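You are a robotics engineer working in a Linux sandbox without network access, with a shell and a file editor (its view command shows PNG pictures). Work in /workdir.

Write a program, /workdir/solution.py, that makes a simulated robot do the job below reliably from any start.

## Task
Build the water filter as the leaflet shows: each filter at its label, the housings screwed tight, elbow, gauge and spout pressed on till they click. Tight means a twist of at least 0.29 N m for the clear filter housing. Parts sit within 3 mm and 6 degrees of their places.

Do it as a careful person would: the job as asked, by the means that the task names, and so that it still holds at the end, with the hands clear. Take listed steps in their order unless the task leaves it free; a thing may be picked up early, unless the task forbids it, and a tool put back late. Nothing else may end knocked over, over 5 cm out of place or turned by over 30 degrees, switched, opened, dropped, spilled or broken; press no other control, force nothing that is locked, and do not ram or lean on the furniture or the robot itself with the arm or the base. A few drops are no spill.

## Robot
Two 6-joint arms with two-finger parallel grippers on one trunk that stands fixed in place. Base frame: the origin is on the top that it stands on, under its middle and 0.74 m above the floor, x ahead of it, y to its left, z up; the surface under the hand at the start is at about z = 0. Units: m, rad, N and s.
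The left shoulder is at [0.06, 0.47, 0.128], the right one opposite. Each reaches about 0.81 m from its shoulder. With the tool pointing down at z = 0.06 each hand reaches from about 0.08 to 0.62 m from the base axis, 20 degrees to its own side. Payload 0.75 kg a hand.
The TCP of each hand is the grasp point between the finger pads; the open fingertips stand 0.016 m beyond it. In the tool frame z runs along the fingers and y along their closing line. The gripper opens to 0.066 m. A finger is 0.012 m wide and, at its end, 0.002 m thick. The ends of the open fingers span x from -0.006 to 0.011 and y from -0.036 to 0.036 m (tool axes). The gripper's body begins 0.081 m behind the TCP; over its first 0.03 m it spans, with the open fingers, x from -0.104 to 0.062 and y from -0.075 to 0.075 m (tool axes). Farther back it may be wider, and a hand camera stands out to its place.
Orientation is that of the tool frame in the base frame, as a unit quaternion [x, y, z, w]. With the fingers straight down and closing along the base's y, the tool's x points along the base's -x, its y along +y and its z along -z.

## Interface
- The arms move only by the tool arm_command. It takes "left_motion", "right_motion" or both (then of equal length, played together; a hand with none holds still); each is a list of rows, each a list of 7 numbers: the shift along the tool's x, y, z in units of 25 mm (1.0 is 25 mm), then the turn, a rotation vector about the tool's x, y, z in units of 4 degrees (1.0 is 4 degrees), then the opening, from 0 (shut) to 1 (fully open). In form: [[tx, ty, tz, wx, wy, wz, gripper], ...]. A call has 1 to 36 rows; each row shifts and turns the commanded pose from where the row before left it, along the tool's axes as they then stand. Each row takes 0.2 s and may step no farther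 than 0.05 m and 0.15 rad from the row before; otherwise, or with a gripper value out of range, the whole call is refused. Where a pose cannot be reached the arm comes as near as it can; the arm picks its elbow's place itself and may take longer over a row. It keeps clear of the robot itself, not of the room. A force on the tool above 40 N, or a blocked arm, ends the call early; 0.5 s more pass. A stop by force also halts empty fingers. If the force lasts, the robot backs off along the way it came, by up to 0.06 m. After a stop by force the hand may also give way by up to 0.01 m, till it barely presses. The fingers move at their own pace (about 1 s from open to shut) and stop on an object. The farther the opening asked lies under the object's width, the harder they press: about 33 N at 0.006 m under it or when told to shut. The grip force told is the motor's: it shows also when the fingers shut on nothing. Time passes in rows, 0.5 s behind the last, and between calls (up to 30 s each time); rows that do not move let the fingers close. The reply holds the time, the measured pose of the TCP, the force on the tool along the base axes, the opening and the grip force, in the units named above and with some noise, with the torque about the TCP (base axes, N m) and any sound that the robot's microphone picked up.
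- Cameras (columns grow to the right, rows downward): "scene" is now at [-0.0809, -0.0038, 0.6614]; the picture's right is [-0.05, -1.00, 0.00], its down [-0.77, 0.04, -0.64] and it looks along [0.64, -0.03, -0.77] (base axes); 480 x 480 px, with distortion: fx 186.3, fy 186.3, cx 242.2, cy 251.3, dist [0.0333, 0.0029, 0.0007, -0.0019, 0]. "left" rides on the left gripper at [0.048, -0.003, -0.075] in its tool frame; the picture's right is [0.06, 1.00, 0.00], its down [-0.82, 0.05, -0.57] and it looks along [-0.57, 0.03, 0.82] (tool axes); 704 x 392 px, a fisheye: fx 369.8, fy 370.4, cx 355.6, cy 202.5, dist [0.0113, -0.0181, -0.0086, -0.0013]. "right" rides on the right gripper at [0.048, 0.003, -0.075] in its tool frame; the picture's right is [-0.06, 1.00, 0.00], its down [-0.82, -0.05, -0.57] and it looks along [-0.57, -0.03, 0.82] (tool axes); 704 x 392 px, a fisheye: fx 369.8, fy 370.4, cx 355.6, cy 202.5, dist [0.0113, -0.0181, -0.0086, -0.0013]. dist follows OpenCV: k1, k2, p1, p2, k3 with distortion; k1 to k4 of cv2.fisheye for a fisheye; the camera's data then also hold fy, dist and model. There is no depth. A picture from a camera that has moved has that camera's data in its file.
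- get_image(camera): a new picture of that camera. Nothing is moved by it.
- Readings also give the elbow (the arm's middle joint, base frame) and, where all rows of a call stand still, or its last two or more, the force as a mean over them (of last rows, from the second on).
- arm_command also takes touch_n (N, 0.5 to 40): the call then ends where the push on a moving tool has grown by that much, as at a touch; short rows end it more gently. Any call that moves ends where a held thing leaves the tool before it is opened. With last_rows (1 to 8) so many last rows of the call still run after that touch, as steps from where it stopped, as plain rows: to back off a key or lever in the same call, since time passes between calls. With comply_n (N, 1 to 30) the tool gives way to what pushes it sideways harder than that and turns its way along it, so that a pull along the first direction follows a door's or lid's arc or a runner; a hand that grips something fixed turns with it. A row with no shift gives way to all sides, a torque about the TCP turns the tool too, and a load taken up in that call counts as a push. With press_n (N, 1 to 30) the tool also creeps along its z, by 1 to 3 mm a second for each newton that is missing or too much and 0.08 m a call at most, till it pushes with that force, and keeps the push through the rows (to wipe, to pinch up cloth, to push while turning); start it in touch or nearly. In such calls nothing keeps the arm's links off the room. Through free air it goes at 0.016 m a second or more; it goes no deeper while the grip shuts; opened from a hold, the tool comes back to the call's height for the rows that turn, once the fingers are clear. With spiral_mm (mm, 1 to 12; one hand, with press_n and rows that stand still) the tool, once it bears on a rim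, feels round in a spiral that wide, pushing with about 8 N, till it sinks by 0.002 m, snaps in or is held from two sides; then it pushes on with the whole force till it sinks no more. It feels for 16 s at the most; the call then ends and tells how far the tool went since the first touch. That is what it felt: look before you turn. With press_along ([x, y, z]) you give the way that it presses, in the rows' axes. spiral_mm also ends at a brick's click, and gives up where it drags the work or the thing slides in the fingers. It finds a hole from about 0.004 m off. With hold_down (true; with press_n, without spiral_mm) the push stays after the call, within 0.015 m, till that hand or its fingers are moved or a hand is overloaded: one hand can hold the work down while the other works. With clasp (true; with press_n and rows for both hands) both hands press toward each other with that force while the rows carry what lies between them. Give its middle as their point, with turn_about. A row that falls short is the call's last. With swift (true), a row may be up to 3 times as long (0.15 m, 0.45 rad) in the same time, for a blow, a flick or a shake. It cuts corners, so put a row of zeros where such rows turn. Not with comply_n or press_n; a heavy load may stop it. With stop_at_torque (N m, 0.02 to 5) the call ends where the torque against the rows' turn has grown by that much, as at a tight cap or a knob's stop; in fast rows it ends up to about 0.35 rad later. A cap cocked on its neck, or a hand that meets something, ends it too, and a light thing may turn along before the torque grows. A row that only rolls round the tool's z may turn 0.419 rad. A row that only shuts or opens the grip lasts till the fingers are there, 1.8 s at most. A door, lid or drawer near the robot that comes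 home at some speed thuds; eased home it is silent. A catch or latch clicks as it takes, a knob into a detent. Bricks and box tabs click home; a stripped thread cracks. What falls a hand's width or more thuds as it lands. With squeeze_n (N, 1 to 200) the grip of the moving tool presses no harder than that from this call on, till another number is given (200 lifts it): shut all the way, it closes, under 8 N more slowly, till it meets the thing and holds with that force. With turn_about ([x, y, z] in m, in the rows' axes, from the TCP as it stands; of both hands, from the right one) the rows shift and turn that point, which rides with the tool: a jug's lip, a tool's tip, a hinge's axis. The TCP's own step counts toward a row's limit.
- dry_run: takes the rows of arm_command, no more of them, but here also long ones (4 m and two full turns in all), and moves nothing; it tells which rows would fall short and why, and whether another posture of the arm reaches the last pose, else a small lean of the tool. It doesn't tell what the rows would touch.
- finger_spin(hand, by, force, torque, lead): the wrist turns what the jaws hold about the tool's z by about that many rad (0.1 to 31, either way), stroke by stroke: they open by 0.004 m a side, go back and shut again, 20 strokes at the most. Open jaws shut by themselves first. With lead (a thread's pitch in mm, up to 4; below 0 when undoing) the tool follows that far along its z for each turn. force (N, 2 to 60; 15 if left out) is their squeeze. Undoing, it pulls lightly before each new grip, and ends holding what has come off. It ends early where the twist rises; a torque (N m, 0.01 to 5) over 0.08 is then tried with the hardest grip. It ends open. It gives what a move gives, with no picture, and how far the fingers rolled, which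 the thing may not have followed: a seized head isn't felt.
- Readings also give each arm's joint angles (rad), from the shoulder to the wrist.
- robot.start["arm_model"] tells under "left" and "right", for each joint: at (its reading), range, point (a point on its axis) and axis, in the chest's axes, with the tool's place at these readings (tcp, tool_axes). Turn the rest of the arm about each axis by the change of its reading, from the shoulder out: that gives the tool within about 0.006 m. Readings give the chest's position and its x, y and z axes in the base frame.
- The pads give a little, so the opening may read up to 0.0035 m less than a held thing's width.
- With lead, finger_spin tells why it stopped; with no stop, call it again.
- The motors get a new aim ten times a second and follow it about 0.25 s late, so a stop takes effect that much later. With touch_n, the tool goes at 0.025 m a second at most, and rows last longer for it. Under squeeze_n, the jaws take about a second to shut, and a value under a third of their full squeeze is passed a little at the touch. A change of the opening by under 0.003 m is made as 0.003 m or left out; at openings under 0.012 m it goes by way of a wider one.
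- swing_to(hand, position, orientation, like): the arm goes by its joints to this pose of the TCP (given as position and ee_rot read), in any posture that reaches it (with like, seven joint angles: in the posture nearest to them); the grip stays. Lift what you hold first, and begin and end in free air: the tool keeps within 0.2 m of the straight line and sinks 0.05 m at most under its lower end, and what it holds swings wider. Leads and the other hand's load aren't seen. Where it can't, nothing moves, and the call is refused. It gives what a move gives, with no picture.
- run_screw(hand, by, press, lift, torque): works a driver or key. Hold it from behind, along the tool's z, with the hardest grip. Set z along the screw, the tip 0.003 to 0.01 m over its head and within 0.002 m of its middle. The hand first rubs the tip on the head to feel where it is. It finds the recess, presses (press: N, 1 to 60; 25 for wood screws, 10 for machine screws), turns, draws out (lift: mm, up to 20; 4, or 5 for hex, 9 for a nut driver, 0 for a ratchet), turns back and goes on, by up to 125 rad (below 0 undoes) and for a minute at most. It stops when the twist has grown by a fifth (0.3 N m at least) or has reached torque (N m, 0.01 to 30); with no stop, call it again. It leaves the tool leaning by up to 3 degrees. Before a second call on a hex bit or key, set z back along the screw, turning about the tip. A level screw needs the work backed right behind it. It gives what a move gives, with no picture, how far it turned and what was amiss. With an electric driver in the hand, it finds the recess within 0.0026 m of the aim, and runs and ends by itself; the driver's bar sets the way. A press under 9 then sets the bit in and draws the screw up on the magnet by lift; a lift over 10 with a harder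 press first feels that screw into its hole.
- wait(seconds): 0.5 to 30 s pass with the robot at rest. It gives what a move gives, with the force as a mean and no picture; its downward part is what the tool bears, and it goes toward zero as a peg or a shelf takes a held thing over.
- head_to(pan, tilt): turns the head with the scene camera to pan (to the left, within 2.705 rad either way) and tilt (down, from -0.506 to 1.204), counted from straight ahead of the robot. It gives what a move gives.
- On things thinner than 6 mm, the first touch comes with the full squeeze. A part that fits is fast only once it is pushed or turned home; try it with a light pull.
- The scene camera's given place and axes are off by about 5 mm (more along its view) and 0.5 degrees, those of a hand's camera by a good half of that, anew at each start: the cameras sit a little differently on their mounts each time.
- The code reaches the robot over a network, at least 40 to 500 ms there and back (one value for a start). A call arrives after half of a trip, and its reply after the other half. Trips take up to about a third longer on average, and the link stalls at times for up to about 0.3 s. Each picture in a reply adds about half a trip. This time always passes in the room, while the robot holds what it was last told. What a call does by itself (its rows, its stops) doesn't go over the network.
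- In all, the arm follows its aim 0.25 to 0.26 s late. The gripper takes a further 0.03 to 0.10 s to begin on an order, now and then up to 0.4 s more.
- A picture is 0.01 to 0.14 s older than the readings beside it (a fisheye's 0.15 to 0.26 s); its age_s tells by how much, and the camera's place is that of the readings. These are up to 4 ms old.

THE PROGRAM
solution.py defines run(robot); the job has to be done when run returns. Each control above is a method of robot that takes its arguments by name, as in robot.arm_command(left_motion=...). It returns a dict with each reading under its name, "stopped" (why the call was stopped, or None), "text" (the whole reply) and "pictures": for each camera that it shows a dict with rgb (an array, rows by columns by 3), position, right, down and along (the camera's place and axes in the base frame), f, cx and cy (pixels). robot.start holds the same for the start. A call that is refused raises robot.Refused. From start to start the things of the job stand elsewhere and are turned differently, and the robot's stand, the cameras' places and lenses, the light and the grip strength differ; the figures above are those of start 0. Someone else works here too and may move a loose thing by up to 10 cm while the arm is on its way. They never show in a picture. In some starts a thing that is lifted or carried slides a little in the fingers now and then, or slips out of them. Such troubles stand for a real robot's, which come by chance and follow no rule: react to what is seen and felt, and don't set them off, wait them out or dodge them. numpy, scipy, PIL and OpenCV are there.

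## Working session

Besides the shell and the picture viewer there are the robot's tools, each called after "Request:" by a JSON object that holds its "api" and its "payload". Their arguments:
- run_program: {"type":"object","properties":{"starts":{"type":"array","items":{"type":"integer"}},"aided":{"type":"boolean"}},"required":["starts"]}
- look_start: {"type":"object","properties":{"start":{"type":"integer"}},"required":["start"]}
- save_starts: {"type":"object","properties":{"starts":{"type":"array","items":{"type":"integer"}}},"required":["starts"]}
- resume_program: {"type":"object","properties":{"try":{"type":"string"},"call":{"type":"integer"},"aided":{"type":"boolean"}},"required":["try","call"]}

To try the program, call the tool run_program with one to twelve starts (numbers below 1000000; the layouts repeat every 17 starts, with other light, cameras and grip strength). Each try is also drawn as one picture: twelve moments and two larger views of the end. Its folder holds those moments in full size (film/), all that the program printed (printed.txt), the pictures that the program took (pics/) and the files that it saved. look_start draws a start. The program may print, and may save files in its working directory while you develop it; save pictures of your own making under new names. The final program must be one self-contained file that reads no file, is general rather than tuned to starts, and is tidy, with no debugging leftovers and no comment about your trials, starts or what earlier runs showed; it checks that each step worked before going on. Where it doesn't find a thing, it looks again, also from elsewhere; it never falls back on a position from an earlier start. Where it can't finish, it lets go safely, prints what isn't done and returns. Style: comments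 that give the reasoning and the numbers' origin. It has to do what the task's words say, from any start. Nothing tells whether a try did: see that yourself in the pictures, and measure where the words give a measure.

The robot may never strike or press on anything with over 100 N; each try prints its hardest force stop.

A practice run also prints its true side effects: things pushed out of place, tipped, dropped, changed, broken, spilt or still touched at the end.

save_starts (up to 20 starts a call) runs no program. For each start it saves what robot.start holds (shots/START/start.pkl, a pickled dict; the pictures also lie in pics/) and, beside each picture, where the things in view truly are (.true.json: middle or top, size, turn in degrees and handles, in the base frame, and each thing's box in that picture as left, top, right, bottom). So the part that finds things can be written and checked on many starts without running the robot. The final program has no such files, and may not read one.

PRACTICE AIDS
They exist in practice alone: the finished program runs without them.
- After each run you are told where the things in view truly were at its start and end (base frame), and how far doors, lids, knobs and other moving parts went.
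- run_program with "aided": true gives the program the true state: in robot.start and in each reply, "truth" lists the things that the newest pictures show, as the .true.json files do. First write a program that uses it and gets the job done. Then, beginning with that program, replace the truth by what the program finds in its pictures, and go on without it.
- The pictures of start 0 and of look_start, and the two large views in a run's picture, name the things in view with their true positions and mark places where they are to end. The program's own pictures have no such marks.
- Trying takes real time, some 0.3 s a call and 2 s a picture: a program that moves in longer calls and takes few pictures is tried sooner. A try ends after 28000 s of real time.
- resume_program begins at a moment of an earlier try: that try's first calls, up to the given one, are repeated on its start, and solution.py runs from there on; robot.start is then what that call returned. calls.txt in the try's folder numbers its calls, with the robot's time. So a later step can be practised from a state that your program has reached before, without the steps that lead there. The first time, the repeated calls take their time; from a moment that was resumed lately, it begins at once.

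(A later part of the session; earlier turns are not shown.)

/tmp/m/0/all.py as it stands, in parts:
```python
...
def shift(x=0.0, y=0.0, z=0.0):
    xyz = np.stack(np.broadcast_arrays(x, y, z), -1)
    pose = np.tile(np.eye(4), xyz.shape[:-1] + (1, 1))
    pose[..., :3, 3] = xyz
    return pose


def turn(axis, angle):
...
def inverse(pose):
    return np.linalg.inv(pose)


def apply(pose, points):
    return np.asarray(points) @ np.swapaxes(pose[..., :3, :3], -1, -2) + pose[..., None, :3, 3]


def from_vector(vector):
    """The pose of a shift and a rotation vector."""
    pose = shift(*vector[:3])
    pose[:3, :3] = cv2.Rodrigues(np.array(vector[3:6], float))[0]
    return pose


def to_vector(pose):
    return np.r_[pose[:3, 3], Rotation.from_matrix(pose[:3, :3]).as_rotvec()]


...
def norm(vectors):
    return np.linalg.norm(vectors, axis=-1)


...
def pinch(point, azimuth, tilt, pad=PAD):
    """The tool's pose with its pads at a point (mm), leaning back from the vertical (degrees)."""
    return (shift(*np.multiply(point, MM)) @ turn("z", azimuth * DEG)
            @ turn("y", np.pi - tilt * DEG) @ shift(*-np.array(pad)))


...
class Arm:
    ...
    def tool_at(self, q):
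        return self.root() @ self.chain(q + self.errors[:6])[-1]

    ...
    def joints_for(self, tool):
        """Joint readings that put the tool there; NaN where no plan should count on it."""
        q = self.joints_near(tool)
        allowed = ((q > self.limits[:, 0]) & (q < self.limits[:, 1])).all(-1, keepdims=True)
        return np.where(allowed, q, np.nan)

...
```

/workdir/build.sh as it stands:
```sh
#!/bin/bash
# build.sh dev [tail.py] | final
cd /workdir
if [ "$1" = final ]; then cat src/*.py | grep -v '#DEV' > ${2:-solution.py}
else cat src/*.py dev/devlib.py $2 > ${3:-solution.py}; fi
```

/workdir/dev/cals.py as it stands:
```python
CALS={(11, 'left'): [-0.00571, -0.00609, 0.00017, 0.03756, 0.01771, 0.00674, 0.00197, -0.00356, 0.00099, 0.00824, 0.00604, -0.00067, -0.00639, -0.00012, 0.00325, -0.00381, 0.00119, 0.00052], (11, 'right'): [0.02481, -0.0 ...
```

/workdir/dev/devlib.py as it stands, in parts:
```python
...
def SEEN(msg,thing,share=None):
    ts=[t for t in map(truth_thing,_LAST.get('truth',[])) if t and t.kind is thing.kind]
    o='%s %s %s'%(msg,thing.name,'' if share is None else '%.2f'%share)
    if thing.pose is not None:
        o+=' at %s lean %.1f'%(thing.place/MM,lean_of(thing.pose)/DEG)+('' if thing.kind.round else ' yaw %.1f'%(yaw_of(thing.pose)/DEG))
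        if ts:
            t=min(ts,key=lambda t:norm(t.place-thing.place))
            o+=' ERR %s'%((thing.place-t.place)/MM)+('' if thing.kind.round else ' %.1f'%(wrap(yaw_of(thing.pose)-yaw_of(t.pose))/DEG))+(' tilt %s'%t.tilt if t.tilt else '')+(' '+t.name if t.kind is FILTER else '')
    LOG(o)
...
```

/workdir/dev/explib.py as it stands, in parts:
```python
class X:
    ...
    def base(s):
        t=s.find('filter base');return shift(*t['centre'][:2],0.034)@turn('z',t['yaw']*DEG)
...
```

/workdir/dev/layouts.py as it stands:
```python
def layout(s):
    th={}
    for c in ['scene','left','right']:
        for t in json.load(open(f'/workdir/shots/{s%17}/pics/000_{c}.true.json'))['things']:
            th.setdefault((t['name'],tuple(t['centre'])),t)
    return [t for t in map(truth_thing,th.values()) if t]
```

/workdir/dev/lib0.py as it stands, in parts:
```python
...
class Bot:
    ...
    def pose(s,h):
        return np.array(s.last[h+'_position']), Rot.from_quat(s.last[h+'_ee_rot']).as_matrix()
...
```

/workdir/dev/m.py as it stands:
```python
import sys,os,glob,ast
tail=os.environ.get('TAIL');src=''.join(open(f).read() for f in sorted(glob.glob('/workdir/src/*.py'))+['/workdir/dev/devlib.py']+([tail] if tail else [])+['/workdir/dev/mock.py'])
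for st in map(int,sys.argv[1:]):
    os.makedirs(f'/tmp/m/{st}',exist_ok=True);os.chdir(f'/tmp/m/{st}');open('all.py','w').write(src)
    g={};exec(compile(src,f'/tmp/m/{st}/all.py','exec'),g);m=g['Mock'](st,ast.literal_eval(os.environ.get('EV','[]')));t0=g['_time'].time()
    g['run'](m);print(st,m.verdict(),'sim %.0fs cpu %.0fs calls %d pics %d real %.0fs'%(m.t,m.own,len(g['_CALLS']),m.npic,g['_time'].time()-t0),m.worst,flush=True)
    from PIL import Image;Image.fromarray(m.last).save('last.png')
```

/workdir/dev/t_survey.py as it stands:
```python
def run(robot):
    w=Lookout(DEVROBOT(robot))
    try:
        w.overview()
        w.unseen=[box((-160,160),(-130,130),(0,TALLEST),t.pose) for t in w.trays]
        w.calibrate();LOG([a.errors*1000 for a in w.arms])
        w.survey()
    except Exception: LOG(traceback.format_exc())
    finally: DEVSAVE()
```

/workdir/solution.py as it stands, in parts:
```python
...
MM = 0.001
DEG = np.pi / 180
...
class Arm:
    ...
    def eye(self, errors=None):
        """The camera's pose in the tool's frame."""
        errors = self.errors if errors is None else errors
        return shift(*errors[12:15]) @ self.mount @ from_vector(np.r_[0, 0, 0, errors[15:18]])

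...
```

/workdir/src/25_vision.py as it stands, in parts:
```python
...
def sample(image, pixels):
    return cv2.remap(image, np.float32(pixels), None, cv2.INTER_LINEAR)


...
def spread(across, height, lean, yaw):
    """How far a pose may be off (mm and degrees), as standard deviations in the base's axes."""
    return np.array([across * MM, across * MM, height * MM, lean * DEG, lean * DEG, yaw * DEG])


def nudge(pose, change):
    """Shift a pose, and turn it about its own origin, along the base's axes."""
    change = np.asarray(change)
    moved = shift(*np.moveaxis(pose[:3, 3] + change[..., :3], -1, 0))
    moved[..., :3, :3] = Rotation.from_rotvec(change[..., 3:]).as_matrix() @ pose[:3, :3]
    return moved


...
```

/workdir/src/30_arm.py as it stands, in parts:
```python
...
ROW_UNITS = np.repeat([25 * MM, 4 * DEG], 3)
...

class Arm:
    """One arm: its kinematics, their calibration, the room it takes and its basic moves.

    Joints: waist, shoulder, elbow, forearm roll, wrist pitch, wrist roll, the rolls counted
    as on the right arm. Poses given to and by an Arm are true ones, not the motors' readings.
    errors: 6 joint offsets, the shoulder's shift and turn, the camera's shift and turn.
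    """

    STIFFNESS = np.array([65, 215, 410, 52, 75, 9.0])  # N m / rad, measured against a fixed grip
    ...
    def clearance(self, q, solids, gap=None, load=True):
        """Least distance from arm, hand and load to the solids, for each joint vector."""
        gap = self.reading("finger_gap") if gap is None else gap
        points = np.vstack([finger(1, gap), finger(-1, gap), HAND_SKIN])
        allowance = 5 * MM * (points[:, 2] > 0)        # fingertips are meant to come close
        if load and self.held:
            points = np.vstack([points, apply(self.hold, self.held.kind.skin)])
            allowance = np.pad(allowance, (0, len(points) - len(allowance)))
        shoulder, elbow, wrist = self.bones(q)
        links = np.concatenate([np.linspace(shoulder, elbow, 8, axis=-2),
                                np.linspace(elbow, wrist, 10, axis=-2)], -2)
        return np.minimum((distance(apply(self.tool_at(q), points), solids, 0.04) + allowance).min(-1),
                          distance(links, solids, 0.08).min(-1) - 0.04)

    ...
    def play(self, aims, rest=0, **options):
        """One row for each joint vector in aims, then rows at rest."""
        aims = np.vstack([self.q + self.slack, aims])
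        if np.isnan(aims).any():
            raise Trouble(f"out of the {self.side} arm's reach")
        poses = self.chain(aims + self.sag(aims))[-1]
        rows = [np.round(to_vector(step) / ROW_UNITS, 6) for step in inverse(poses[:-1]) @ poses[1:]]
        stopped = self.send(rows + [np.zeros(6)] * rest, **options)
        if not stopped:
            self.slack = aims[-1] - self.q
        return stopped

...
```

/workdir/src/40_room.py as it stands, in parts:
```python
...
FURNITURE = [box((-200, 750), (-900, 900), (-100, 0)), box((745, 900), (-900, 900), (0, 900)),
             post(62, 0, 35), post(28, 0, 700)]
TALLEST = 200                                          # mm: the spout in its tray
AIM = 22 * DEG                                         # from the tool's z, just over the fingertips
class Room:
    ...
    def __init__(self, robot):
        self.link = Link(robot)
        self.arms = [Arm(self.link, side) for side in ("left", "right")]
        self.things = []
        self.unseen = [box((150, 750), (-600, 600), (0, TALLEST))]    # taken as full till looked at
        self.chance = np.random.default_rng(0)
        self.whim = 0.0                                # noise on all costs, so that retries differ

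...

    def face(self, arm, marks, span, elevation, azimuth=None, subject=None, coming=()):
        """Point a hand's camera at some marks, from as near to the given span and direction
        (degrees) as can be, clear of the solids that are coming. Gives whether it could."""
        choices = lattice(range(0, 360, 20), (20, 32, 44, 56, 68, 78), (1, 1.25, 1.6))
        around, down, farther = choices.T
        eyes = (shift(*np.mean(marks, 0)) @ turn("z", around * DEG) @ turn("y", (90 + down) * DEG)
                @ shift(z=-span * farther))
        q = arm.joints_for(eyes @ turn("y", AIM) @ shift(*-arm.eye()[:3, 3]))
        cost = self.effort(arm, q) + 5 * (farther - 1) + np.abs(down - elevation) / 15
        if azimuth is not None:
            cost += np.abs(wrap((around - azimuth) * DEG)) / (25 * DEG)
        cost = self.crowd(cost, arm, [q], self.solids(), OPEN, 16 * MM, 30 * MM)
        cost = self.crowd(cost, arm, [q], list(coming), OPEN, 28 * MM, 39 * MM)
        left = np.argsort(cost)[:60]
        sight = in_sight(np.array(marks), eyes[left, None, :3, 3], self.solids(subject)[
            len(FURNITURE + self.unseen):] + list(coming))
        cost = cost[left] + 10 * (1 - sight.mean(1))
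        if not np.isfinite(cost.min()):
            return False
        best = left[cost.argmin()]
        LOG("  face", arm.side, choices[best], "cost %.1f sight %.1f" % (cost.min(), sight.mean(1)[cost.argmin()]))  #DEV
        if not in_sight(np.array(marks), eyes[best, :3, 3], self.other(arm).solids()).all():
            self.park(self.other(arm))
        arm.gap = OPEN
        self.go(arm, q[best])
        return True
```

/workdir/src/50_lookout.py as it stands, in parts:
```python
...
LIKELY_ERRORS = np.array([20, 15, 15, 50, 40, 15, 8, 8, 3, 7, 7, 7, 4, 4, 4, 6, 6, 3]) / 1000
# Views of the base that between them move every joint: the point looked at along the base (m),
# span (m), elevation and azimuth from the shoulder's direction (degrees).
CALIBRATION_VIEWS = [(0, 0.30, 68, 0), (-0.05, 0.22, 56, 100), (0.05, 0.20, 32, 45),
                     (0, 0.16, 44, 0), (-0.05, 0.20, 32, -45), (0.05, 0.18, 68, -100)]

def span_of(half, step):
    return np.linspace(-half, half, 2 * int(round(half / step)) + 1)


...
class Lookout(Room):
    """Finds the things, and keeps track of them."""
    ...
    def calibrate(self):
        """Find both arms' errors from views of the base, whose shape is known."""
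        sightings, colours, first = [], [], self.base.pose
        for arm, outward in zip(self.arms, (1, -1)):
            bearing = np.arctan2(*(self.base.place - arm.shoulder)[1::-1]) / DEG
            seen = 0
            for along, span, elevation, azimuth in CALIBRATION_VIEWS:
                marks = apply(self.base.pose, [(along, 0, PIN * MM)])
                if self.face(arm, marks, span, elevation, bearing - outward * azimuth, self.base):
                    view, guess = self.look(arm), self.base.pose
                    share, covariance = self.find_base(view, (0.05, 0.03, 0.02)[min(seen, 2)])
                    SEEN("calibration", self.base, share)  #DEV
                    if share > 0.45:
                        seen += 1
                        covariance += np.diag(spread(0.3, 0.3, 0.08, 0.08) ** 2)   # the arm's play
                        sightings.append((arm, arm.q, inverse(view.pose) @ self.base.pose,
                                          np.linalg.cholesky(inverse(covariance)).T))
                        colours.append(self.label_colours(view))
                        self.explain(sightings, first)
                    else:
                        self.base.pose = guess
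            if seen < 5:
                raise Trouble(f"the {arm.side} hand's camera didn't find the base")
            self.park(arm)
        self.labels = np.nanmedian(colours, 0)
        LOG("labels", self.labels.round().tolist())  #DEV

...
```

```bash
cd /workdir && sed -i 's/box((150, 750), (-600, 600), (0, TALLEST))/box((185, 750), (-600, 600), (0, TALLEST))/' src/40_room.py && sed -i 's/np.linspace(shoulder, elbow, 8, axis=-2),/np.linspace((shoulder + elbow) \/ 2, elbow, 4, axis=-2),/' src/30_arm.py && sed -i 's/(-160,160),(-130,130)/(-125,125),(-105,105)/' dev/t_survey.py; export OMP_NUM_THREADS=1 OPENBLAS_NUM_THREADS=1; TAIL=/workdir/dev/t_survey.py python3 dev/m.py 0; cat /tmp/m/0/out.txt
```

```text
0 BAD ['ring', 'sediment', 'ring', 'carbon', 'ring', 'resin', 'housing', 'housing', 'housing', 'elbow', 'gauge', 'spout'] sim 78s cpu 5s calls 42 pics 19 real 9s (np.float64(0.04), 'base')
[3 6s] overview base 0.98 at [278.6 -87.3  -0. ] lean 0.0 yaw -144.9 ERR [-10.3   0.5  -0. ] 0.1
[3 6s] overview left tray 0.91 at [361.7 301.9   0. ] lean 0.0 yaw 0.1 ERR [-13.3  -0.1  -0.5] 0.1
[3 6s] overview right tray 0.62 at [ 378.5 -396.7    0. ] lean 0.0 yaw 8.1 ERR [-12.5  -9.7   0. ] 0.1
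[3 6s] overview leaflet 0.93 at [610.4 -34.2  -0. ] lean 0.0 yaw 0.4 ERR [-12.6   0.8  -0.5] 0.4
[3 6s]   face left [300.  56.   1.] cost 1.4 sight 1.0
[5 10s] calibration base 0.98 at [273.1 -82.1  -8.9] lean 1.0 yaw -144.8 ERR [-15.7   5.7  -8.9] 0.2
[5 10s]   misfit 0.4 [0.1]
[5 10s]   face left [260.  56.   1.] cost 3.0 sight 1.0
[7 13s] calibration base 0.97 at [282.3 -87.4  -0. ] lean 0.3 yaw -144.9 ERR [-6.5  0.4 -0. ] 0.1
[7 13s]   misfit 1.4 [0.6 0.6]
[7 13s]   face left [240.  32.   1.] cost 0.6 sight 1.0
[9 16s] calibration base 0.94 at [277.4 -91.9   0.2] lean 0.2 yaw -145.2 ERR [-11.5  -4.    0.2] -0.2
[9 16s]   misfit 1.6 [0.4 0.5 0.4]
[9 16s]   face left [300.  44.   1.] cost 0.7 sight 1.0
[11 19s] calibration base 0.97 at [278.9 -91.3  -0.3] lean 0.1 yaw -145.0 ERR [-10.   -3.4  -0.3] 0.0
[11 19s]   misfit 1.7 [0.6 0.5 0.3 0.6]
[11 19s]   face left [340.  32.   1.] cost 0.6 sight 1.0
[13 22s] calibration base 0.90 at [279.8 -91.9  -0.3] lean 0.1 yaw -144.9 ERR [-9.1 -4.1 -0.3] 0.1
[13 22s]   misfit 1.7 [0.6 0.4 0.3 0.8 0.7]
[13 22s]   face left [340.  44.   1.] cost 3.9 sight 1.0
[15 25s] calibration base 0.95 at [279.8 -91.7   0.2] lean 0.0 yaw -145.1 ERR [-9.1 -3.9  0.2] -0.1
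[15 25s]   misfit 1.7 [0.6 0.4 0.2 0.8 0.7 0.3]
[16 30s]   face right [60. 68.  1.] cost 0.2 sight 1.0
[18 33s] calibration base 0.98 at [ 301.7 -111.9    6.8] lean 3.0 yaw -145.6 ERR [ 12.9 -24.    6.8] -0.6
[18 33s]   misfit 1.7 [0.6 0.4 0.2 0.8 0.7 0.3 0.1]
[18 33s]   face right [160.  56.   1.] cost 0.5 sight 1.0
[20 38s] calibration base 0.98 at [283.2 -92.5   1.8] lean 0.6 yaw -144.9 ERR [-5.7 -4.7  1.8] 0.1
[20 38s]   misfit 1.7 [0.6 0.4 0.2 0.8 0.7 0.3 0.6 0.3]
[20 38s]   face right [120.  44.   1.] cost 1.8 sight 1.0
[22 41s] calibration base 0.97 at [280.5 -90.4  -0.7] lean 0.1 yaw -144.6 ERR [-8.3 -2.5 -0.7] 0.4
[22 41s]   misfit 1.7 [0.6 0.4 0.2 0.8 0.7 0.3 0.7 0.7 0.5]
[22 41s]   face right [60. 44.  1.] cost 0.3 sight 1.0
[24 45s] calibration base 0.96 at [282.7 -90.5   0.4] lean 0.1 yaw -144.8 ERR [-6.2 -2.7  0.4] 0.2
[24 45s]   misfit 1.7 [0.6 0.4 0.2 0.8 0.7 0.3 1.  0.8 0.5 0.4]
[24 45s]   face right [20. 32.  1.] cost 0.8 sight 1.0
[26 48s] calibration base 0.96 at [282.6 -90.7   0.2] lean 0.5 yaw -145.0 ERR [-6.3 -2.9  0.2] -0.0
[26 48s]   misfit 1.7 [0.6 0.4 0.2 0.8 0.7 0.3 1.  0.9 0.7 1.3 1.4]
[26 48s]   face right [320.  68.   1.] cost 0.2 sight 1.0
[28 52s] calibration base 0.95 at [281.4 -90.4  -0.1] lean 0.2 yaw -145.1 ERR [-7.4 -2.6 -0.1] -0.1
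[28 52s]   misfit 1.7 [0.6 0.4 0.2 0.8 0.7 0.3 1.1 1.  0.8 1.4 1.3 1.2]
[29 56s] labels [[227.0, 224.0, 220.0], [37.0, 37.0, 40.0], [211.0, 121.0, 51.0]]
[29 56s] [array([  2.9,  -1.2,   7.6,   4.5, -15.8,   4.6,   0.9,   2.5,   1.8,  -2.8,   0.6,   0.4,  -7. ,  -0.7,  -3.7,  -4.7,  -2.7,  -0.2]), array([  6.6,   9.2,  -1.4,  54.3, -21.2,   4.5,  -1.7,  -1.7,  -2.4,  -6.8,  -1.4,   0.8,  -3.4,  -0.9,  -0.4,   3.3,   2. ,   0.6])]
[29 56s]   face right [300.  68.   1.] cost 0.4 sight 1.0
[31 59s]   face right [20. 68.  1.] cost 0.6 sight 1.0
[33 63s]   face right [80. 68.  1.] cost 0.4 sight 1.0
[35 66s] search filter 0.98 at [ 376.6 -341.6    4.1] lean 0.1 ERR [-7.4 -2.6  0.1] sediment
[35 66s] search filter 0.90 at [ 301.8 -344.8    3.9] lean 0.5 ERR [-7.2 -1.8 -0.1] resin
[35 66s] search filter 0.82 at [ 466.6 -328.2    3.7] lean 0.3 ERR [-6.4 -2.2 -0.3] carbon
[35 66s] search spout 0.93 at [ 450.4 -429.8    3.6] lean 2.8 yaw 97.9 ERR [-7.  -2.7 -0.7] -0.1
[35 66s] search gauge 0.95 at [ 360.8 -437.7    2.8] lean 0.0 yaw -81.9 ERR [-7.2 -2.7 -1.2] 0.1
[35 66s] search elbow 0.92 at [ 296.8 -454.6    3.5] lean 0.0 yaw -82.0 ERR [-7.3 -2.7 -0.5] 0.0
[35 66s]   face left [40. 68.  1.] cost 0.3 sight 1.0
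[37 70s]   face left [340.  68.   1.] cost 0.6 sight 1.0
[39 74s]   face left [260.  68.   1.] cost 0.4 sight 1.0
[41 78s] search housing 0.95 at [456.5 346.8   5.8] lean 0.6 ERR [-8.5 -2.2  1.8]
[41 78s] search housing 0.95 at [276.6 347.8   6.1] lean 0.5 ERR [-8.4 -2.2  2.1]
[41 78s] search housing 0.95 at [366.6 347.7   6.9] lean 0.5 ERR [-8.4 -2.3  2.9]
[41 78s] search ring 0.97 at [366.  251.7  12.2] lean 0.2 ERR [-8.  -2.3  0.2]
[41 78s] search ring 0.97 at [275.6 251.5  12.6] lean 0.2 ERR [-8.4 -2.5  0.6]
[41 78s] search ring 0.97 at [456.2 250.6  11.9] lean 0.2 ERR [-7.8 -2.4 -0.1]/tmp/m/0/all.py:468: RuntimeWarning: divide by zero encountered in divide
  agrees = np.einsum("psc,pc->ps", np.log(colour[:, 1:-7] / colour[:, 7:-1]), edges[:, 11:])
/tmp/m/0/all.py:468: RuntimeWarning: invalid value encountered in divide
  agrees = np.einsum("psc,pc->ps", np.log(colour[:, 1:-7] / colour[:, 7:-1]), edges[:, 11:])
/tmp/m/0/all.py:468: RuntimeWarning: divide by zero encountered in log
  agrees = np.einsum("psc,pc->ps", np.log(colour[:, 1:-7] / colour[:, 7:-1]), edges[:, 11:])
```

```bash
cd /workdir && python3 - <<'E'
s=open('src/25_vision.py').read()
s=s.replace("cv2.remap(image, np.float32(pixels), None, cv2.INTER_LINEAR)","cv2.remap(image, np.float32(pixels), None, cv2.INTER_LINEAR, None, cv2.BORDER_REPLICATE)")
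open('src/25_vision.py','w').write(s)
s=open('src/40_room.py').read()
s=s.replace("def face(self, arm, marks, span, elevation, azimuth=None, subject=None, coming=()):","def face(self, arm, marks, span, elevation, azimuth=None, roll=0, subject=None, coming=()):")
s=s.replace('''q = arm.joints_for(eyes @ turn("y", AIM) @ shift(*-arm.eye()[:3, 3]))''','''q = arm.joints_for(eyes @ turn("z", roll * DEG) @ turn("y", AIM) @ shift(*-arm.eye()[:3, 3]))''')
open('src/40_room.py','w').write(s)
s=open('src/50_lookout.py').read()
s=s.replace("for along, span, elevation, azimuth in CALIBRATION_VIEWS:","for along, span, elevation, azimuth, roll in CALIBRATION_VIEWS:")
s=s.replace("bearing - outward * azimuth, self.base):","bearing - outward * azimuth,\n                             outward * roll, self.base):")
open('src/50_lookout.py','w').write(s)
E
cat > dev/c3.py <<'E'
exec(open('/workdir/dev/pre2.py').read())
LOG=lambda *a:0
np.set_printoptions(precision=2)
class Rb: Refused=KeyError
D={'old':[(0,.3,68,0,0),(-.05,.22,56,100,0),(.05,.2,32,45,0),(0,.16,44,0,0),(-.05,.2,32,-45,0),(.05,.18,68,-100,0)],
'roll':[(0,.3,68,0,0),(0,.2,68,0,110),(.05,.2,32,50,0),(0,.16,20,0,0),(-.05,.2,32,-50,0),(0,.18,68,0,-110)],
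'roll2':[(0,.3,68,0,0),(0,.2,56,30,90),(.05,.2,32,50,0),(0,.16,44,0,0),(-.05,.2,32,-50,0),(0,.18,56,-30,-90)],
'roll3':[(0,.3,68,0,0),(0,.2,56,30,-90),(.05,.2,32,50,0),(0,.16,44,0,0),(-.05,.2,32,-50,0),(0,.18,56,-30,90)],
'roll4':[(0,.3,68,0,0),(0,.16,78,0,130),(.05,.17,32,50,0),(0,.18,20,0,0),(-.05,.17,32,-50,0),(0,.15,78,0,-130)],
'roll5':[(0,.3,68,0,0),(0,.16,68,20,110),(.05,.17,20,50,0),(0,.14,56,0,0),(-.05,.17,20,-50,0),(0,.16,68,-20,-110)],
}
for name,V in D.items():
  res=[]
  for st in (0,2,8,13,15):
    r=Rb();r.start=pickle.load(open(f'/workdir/shots/{st}/start.pkl','rb'));T=layout(st);w=Lookout(r)
    for t in w.things[:4]: t.pose=[u for u in T if u.kind is t.kind][0].pose
    w.unseen=[box((-125,125),(-105,105),(0,TALLEST),t.pose) for t in w.trays];w.park=lambda a:0
    for a,o,tr in zip(w.arms,(1,-1),w.trays):
        Q=[];w.go=lambda a,q:Q.append(q);b=np.arctan2(*(w.base.place-a.shoulder)[1::-1])/DEG
        for al,sp,el,az,ro in V: w.face(a,apply(w.base.pose,[(al,0,.068)]),sp,el,b-o*az,o*ro,w.base)
        lk=np.r_[LIKELY_ERRORS,.015,.015,.03];C0=[a.tool_at(q)@a.eye() for q in Q]
        G=[pinch(p/MM,az,0) for p,az in((tr.place+[0,0,.02],0),(tr.place+[0,0,.02],90),((w.base.place*2+a.shoulder*[1,1,0])/3+[0,0,.06],b))];QG=[(a.joints_for(g@shift(z=-.045)),a.joints_for(g),inverse(g@shift(z=-.045)@a.eye())@g) for g in G]
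        def f(x):
            a.errors=(x*lk)[:18];B=nudge(w.base.pose,[*(x*lk)[18:20],0,0,0,(x*lk)[20]])
            m=np.concatenate([x]+[to_vector(inverse(B)@a.tool_at(q)@a.eye()@inverse(c)@w.base.pose)/spread(.3,.3,.09,.08) for q,c in zip(Q,C0)])
            e=np.concatenate([(a.tool_at(q0)@a.eye()@rel-a.tool_at(q1))[:3,3] for q0,q1,rel in QG]+[a.tool_at(QG[0][1])[2,3:]]);a.errors=np.zeros(18);return m,e
        m0,e0=f(np.zeros(21));F=[f(x) for x in np.eye(21)*1e-4];J=np.array([(m-m0)/1e-4 for m,e in F]).T;E=np.array([(e-e0)/1e-4 for m,e in F]).T
        res.append(np.r_[np.sqrt(np.diag(E@inverse(J.T@J)@E.T))*1000,len(Q),np.abs(np.diff(Q,axis=0)).max(1).sum()])
  print(name,np.mean(res,0),np.max(res,0),np.min(res,0)[-2])
E
export OMP_NUM_THREADS=1 OPENBLAS_NUM_THREADS=1; python3 dev/c3.py
```

```text
old [0.3  0.25 0.82 0.24 0.31 0.82 0.26 0.29 0.82 1.06 6.   5.48] [0.46 0.34 0.94 0.33 0.47 0.94 0.33 0.47 0.94 1.25 6.   6.66] 6.0
roll [0.17 0.18 0.53 0.18 0.17 0.53 0.18 0.18 0.54 0.73 6.   6.3 ] [0.2  0.2  0.69 0.2  0.18 0.69 0.19 0.19 0.7  1.01 6.   6.76] 6.0
roll2 [0.21 0.19 0.57 0.18 0.2  0.57 0.18 0.21 0.57 0.76 6.   6.15] [0.25 0.21 0.79 0.2  0.25 0.79 0.2  0.25 0.79 1.02 6.   6.49] 6.0
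roll3 [0.24 0.21 0.51 0.21 0.23 0.51 0.21 0.23 0.52 0.77 6.   7.07] [0.3  0.22 0.59 0.23 0.29 0.59 0.23 0.3  0.59 0.89 6.   7.93] 6.0
roll4 [0.16 0.17 0.5  0.16 0.16 0.5  0.17 0.16 0.5  0.71 6.   6.83] [0.17 0.19 0.56 0.17 0.18 0.56 0.17 0.18 0.57 0.9  6.   7.93] 6.0
roll5 [0.18 0.17 0.5  0.16 0.18 0.5  0.16 0.18 0.5  0.76 6.   8.02] [ 0.21  0.21  0.64  0.17  0.22  0.64  0.18  0.23  0.65  0.9   6.   12.03] 6.0
```

```bash
cd /workdir && python3 - <<'E'
s=open('src/50_lookout.py').read()
a=s.index('# span (m), elevation');b=s.index('def span_of')
s=s[:a]+'''# span (m), elevation, azimuth from the shoulder's direction, and the camera's roll (degrees).
CALIBRATION_VIEWS = [(0, 0.30, 68, 0, 0), (0, 0.19, 78, 0, 120), (0.05, 0.18, 32, 50, 0),
                     (0, 0.18, 20, 0, 0), (-0.05, 0.18, 32, -50, 0), (0, 0.17, 78, 0, -120)]


'''+s[b:]
open('src/50_lookout.py','w').write(s)
s=open('dev/devlib.py').read()
s=s.replace("""    o='%s %s %s'""","""    if msg=='calibrated' and ts: _ALL['gauge']=thing.pose@inverse(ts[0].pose)
    for t in ts: t.pose=_ALL.get('gauge',np.eye(4))@t.pose
    o='%s %s %s'""")
open('dev/devlib.py','w').write(s)
s=open('src/50_lookout.py').read()
s=s.replace('''        LOG("labels",''','''        SEEN("calibrated", self.base)  #DEV
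        LOG("labels",''')
open('src/50_lookout.py','w').write(s)
E
export OMP_NUM_THREADS=1 OPENBLAS_NUM_THREADS=1; (TAIL=/workdir/dev/t_survey.py python3 dev/m.py 1 2 3 4 5 6 7 8 & TAIL=/workdir/dev/t_survey.py python3 dev/m.py 9 10 11 12 13 14 15 16; wait) | sed 's/BAD.*\] //'; grep -l Trouble /tmp/m/*/out.txt; ./build.sh dev dev/t_survey.py
```

```text
9 sim 85s cpu 5s calls 42 pics 19 real 9s (np.float64(0.0215), 'base')
1 sim 85s cpu 5s calls 42 pics 19 real 9s (np.float64(0.0284), 'base')
10 sim 86s cpu 5s calls 42 pics 19 real 8s (np.float64(0.0322), 'base')
2 sim 87s cpu 5s calls 42 pics 19 real 9s (np.float64(0.0043), 'furniture')
11 sim 85s cpu 5s calls 42 pics 19 real 8s (np.float64(0.032), 'base')
3 sim 85s cpu 5s calls 42 pics 19 real 9s (np.float64(0.0398), 'base')
12 sim 85s cpu 5s calls 42 pics 19 real 9s (np.float64(0.0298), 'base')
4 sim 85s cpu 6s calls 42 pics 19 real 9s (np.float64(0.0359), 'base')
13 sim 84s cpu 5s calls 42 pics 19 real 9s (np.float64(0.04), 'base')
5 sim 85s cpu 6s calls 42 pics 19 real 9s (np.float64(0.0318), 'base')
14 sim 85s cpu 5s calls 42 pics 19 real 8s (np.float64(0.0345), 'base')
6 sim 85s cpu 5s calls 42 pics 19 real 9s (np.float64(0.0366), 'base')
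15 sim 85s cpu 5s calls 42 pics 19 real 8s (np.float64(0.0352), 'base')
7 sim 84s cpu 5s calls 42 pics 19 real 8s (np.float64(0.0292), 'base')
16 sim 85s cpu 5s calls 42 pics 19 real 8s (np.float64(0.039), 'base')
8 sim 60s cpu 4s calls 30 pics 13 real 6s (np.float64(0.0296), 'furniture')
/tmp/m/8/out.txt
```

```bash
cd /workdir && tail -32 /tmp/m/8/out.txt | cut -c1-150; grep face /tmp/m/2/out.txt
```

```text
                                                                                                                                       ^^^^^^^^^^^^^^^
Mock.Refused: row [ 0.  0. -0. -0.  0. -0.]

The above exception was the direct cause of the following exception:

Traceback (most recent call last):
  File "/tmp/m/8/all.py", line 1170, in run
    w.calibrate();LOG([a.errors*1000 for a in w.arms])
    ~~~~~~~~~~~^^
  File "/tmp/m/8/all.py", line 1021, in calibrate
    self.park(arm)
    ~~~~~~~~~^^^^^
  File "/tmp/m/8/all.py", line 886, in park
    self.travel(arm, self.route(arm, goal), 0)
    ~~~~~~~~~~~^^^^^^^^^^^^^^^^^^^^^^^^^^^^^^^
  File "/tmp/m/8/all.py", line 878, in travel
    arm.follow(path, rest)
    ~~~~~~~~~~^^^^^^^^^^^^
  File "/tmp/m/8/all.py", line 750, in follow
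    self.play(aims, rest)
    ~~~~~~~~~^^^^^^^^^^^^
  File "/tmp/m/8/all.py", line 737, in play
    stopped = self.send(rows + [np.zeros(6)] * rest, **options)
  File "/tmp/m/8/all.py", line 719, in send
    stopped = self.link.call("arm_command", **{self.side + "_motion": rows[first:first + 36]},
              ~~~~~~~~~~~~~~^^^^^^^^^^^^^^^^^^^^^^^^^^^^^^^^^^^^^^^^^^^^^^^^^^^^^^^^^^^^^^^^^^
  File "/tmp/m/8/all.py", line 554, in call
    raise Trouble(f"a call was refused: {refusal}") from refusal
Trouble: a call was refused: row [ 0.  0. -0. -0.  0. -0.]

[3 6s]   face left [300.  56.   1.] cost 1.3 sight 1.0
[5 10s]   face left [300.  78.   1.] cost 0.8 sight 1.0
[7 15s]   face left [240.  32.   1.] cost 0.6 sight 1.0
[9 19s]   face left [300.  32.   1.] cost 2.0 sight 1.0
[11 23s]   face left [340.  56.   1.] cost 2.0 sight 1.0
[13 26s]   face left [300.  78.   1.] cost 0.5 sight 1.0
[16 35s]   face right [60. 68.  1.] cost 0.6 sight 1.0
[18 39s]   face right [80. 78.  1.] cost 1.1 sight 1.0
[20 45s]   face right [120.  44.   1.] cost 1.2 sight 1.0
[22 49s]   face right [80. 32.  1.] cost 2.0 sight 1.0
[24 52s]   face right [40. 32.  1.] cost 1.9 sight 1.0
[26 56s]   face right [80. 78.  1.] cost 0.9 sight 1.0
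[29 65s]   face right [320.  68.   1.] cost 0.5 sight 1.0
[31 68s]   face right [20. 68.  1.] cost 0.4 sight 1.0
[33 72s]   face right [100.  68.   1.] cost 0.6 sight 1.0
[35 75s]   face left [40. 68.  1.] cost 0.6 sight 1.0
[37 79s]   face left [340.  68.   1.] cost 0.5 sight 1.0
[39 83s]   face left [260.  68.   1.] cost 0.6 sight 1.0
```

```bash
cd /workdir && python3 - <<'E'
s=open('src/30_arm.py').read()
s=s.replace('''        rows = [np.round(to_vector(step) / ROW_UNITS, 6) for step in inverse(poses[:-1]) @ poses[1:]]
''','''        rows = [row for step in inverse(poses[:-1]) @ poses[1:] for row in rows_for(step)]
''')
s=s.replace('''class Arm:''','''def rows_for(step):
    """A step of the tool as one row, or as several where one may not go that far."""
    vector = np.round(to_vector(step), 7)
    if norm(vector[:3]) < 0.049 and norm(vector[3:]) < (0.148 if vector[:5].any() else 0.415):
        return [vector / ROW_UNITS]
    half = from_vector(vector / 2)
    return rows_for(half) + rows_for(inverse(half) @ step)


class Arm:''')
open('src/30_arm.py','w').write(s)
E
sed -i 's/post(28, 0, 700)/post(38, 0, 700)/' src/40_room.py; export OMP_NUM_THREADS=1 OPENBLAS_NUM_THREADS=1; TAIL=/workdir/dev/t_survey.py python3 dev/m.py 2 8 | sed 's/BAD.*\] //'; ./build.sh dev dev/t_survey.py
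```

```text
2 sim 86s cpu 5s calls 42 pics 19 real 8s (np.float64(0.0087), 'furniture')
8 sim 85s cpu 5s calls 42 pics 19 real 8s (np.float64(0.04), 'base')
```

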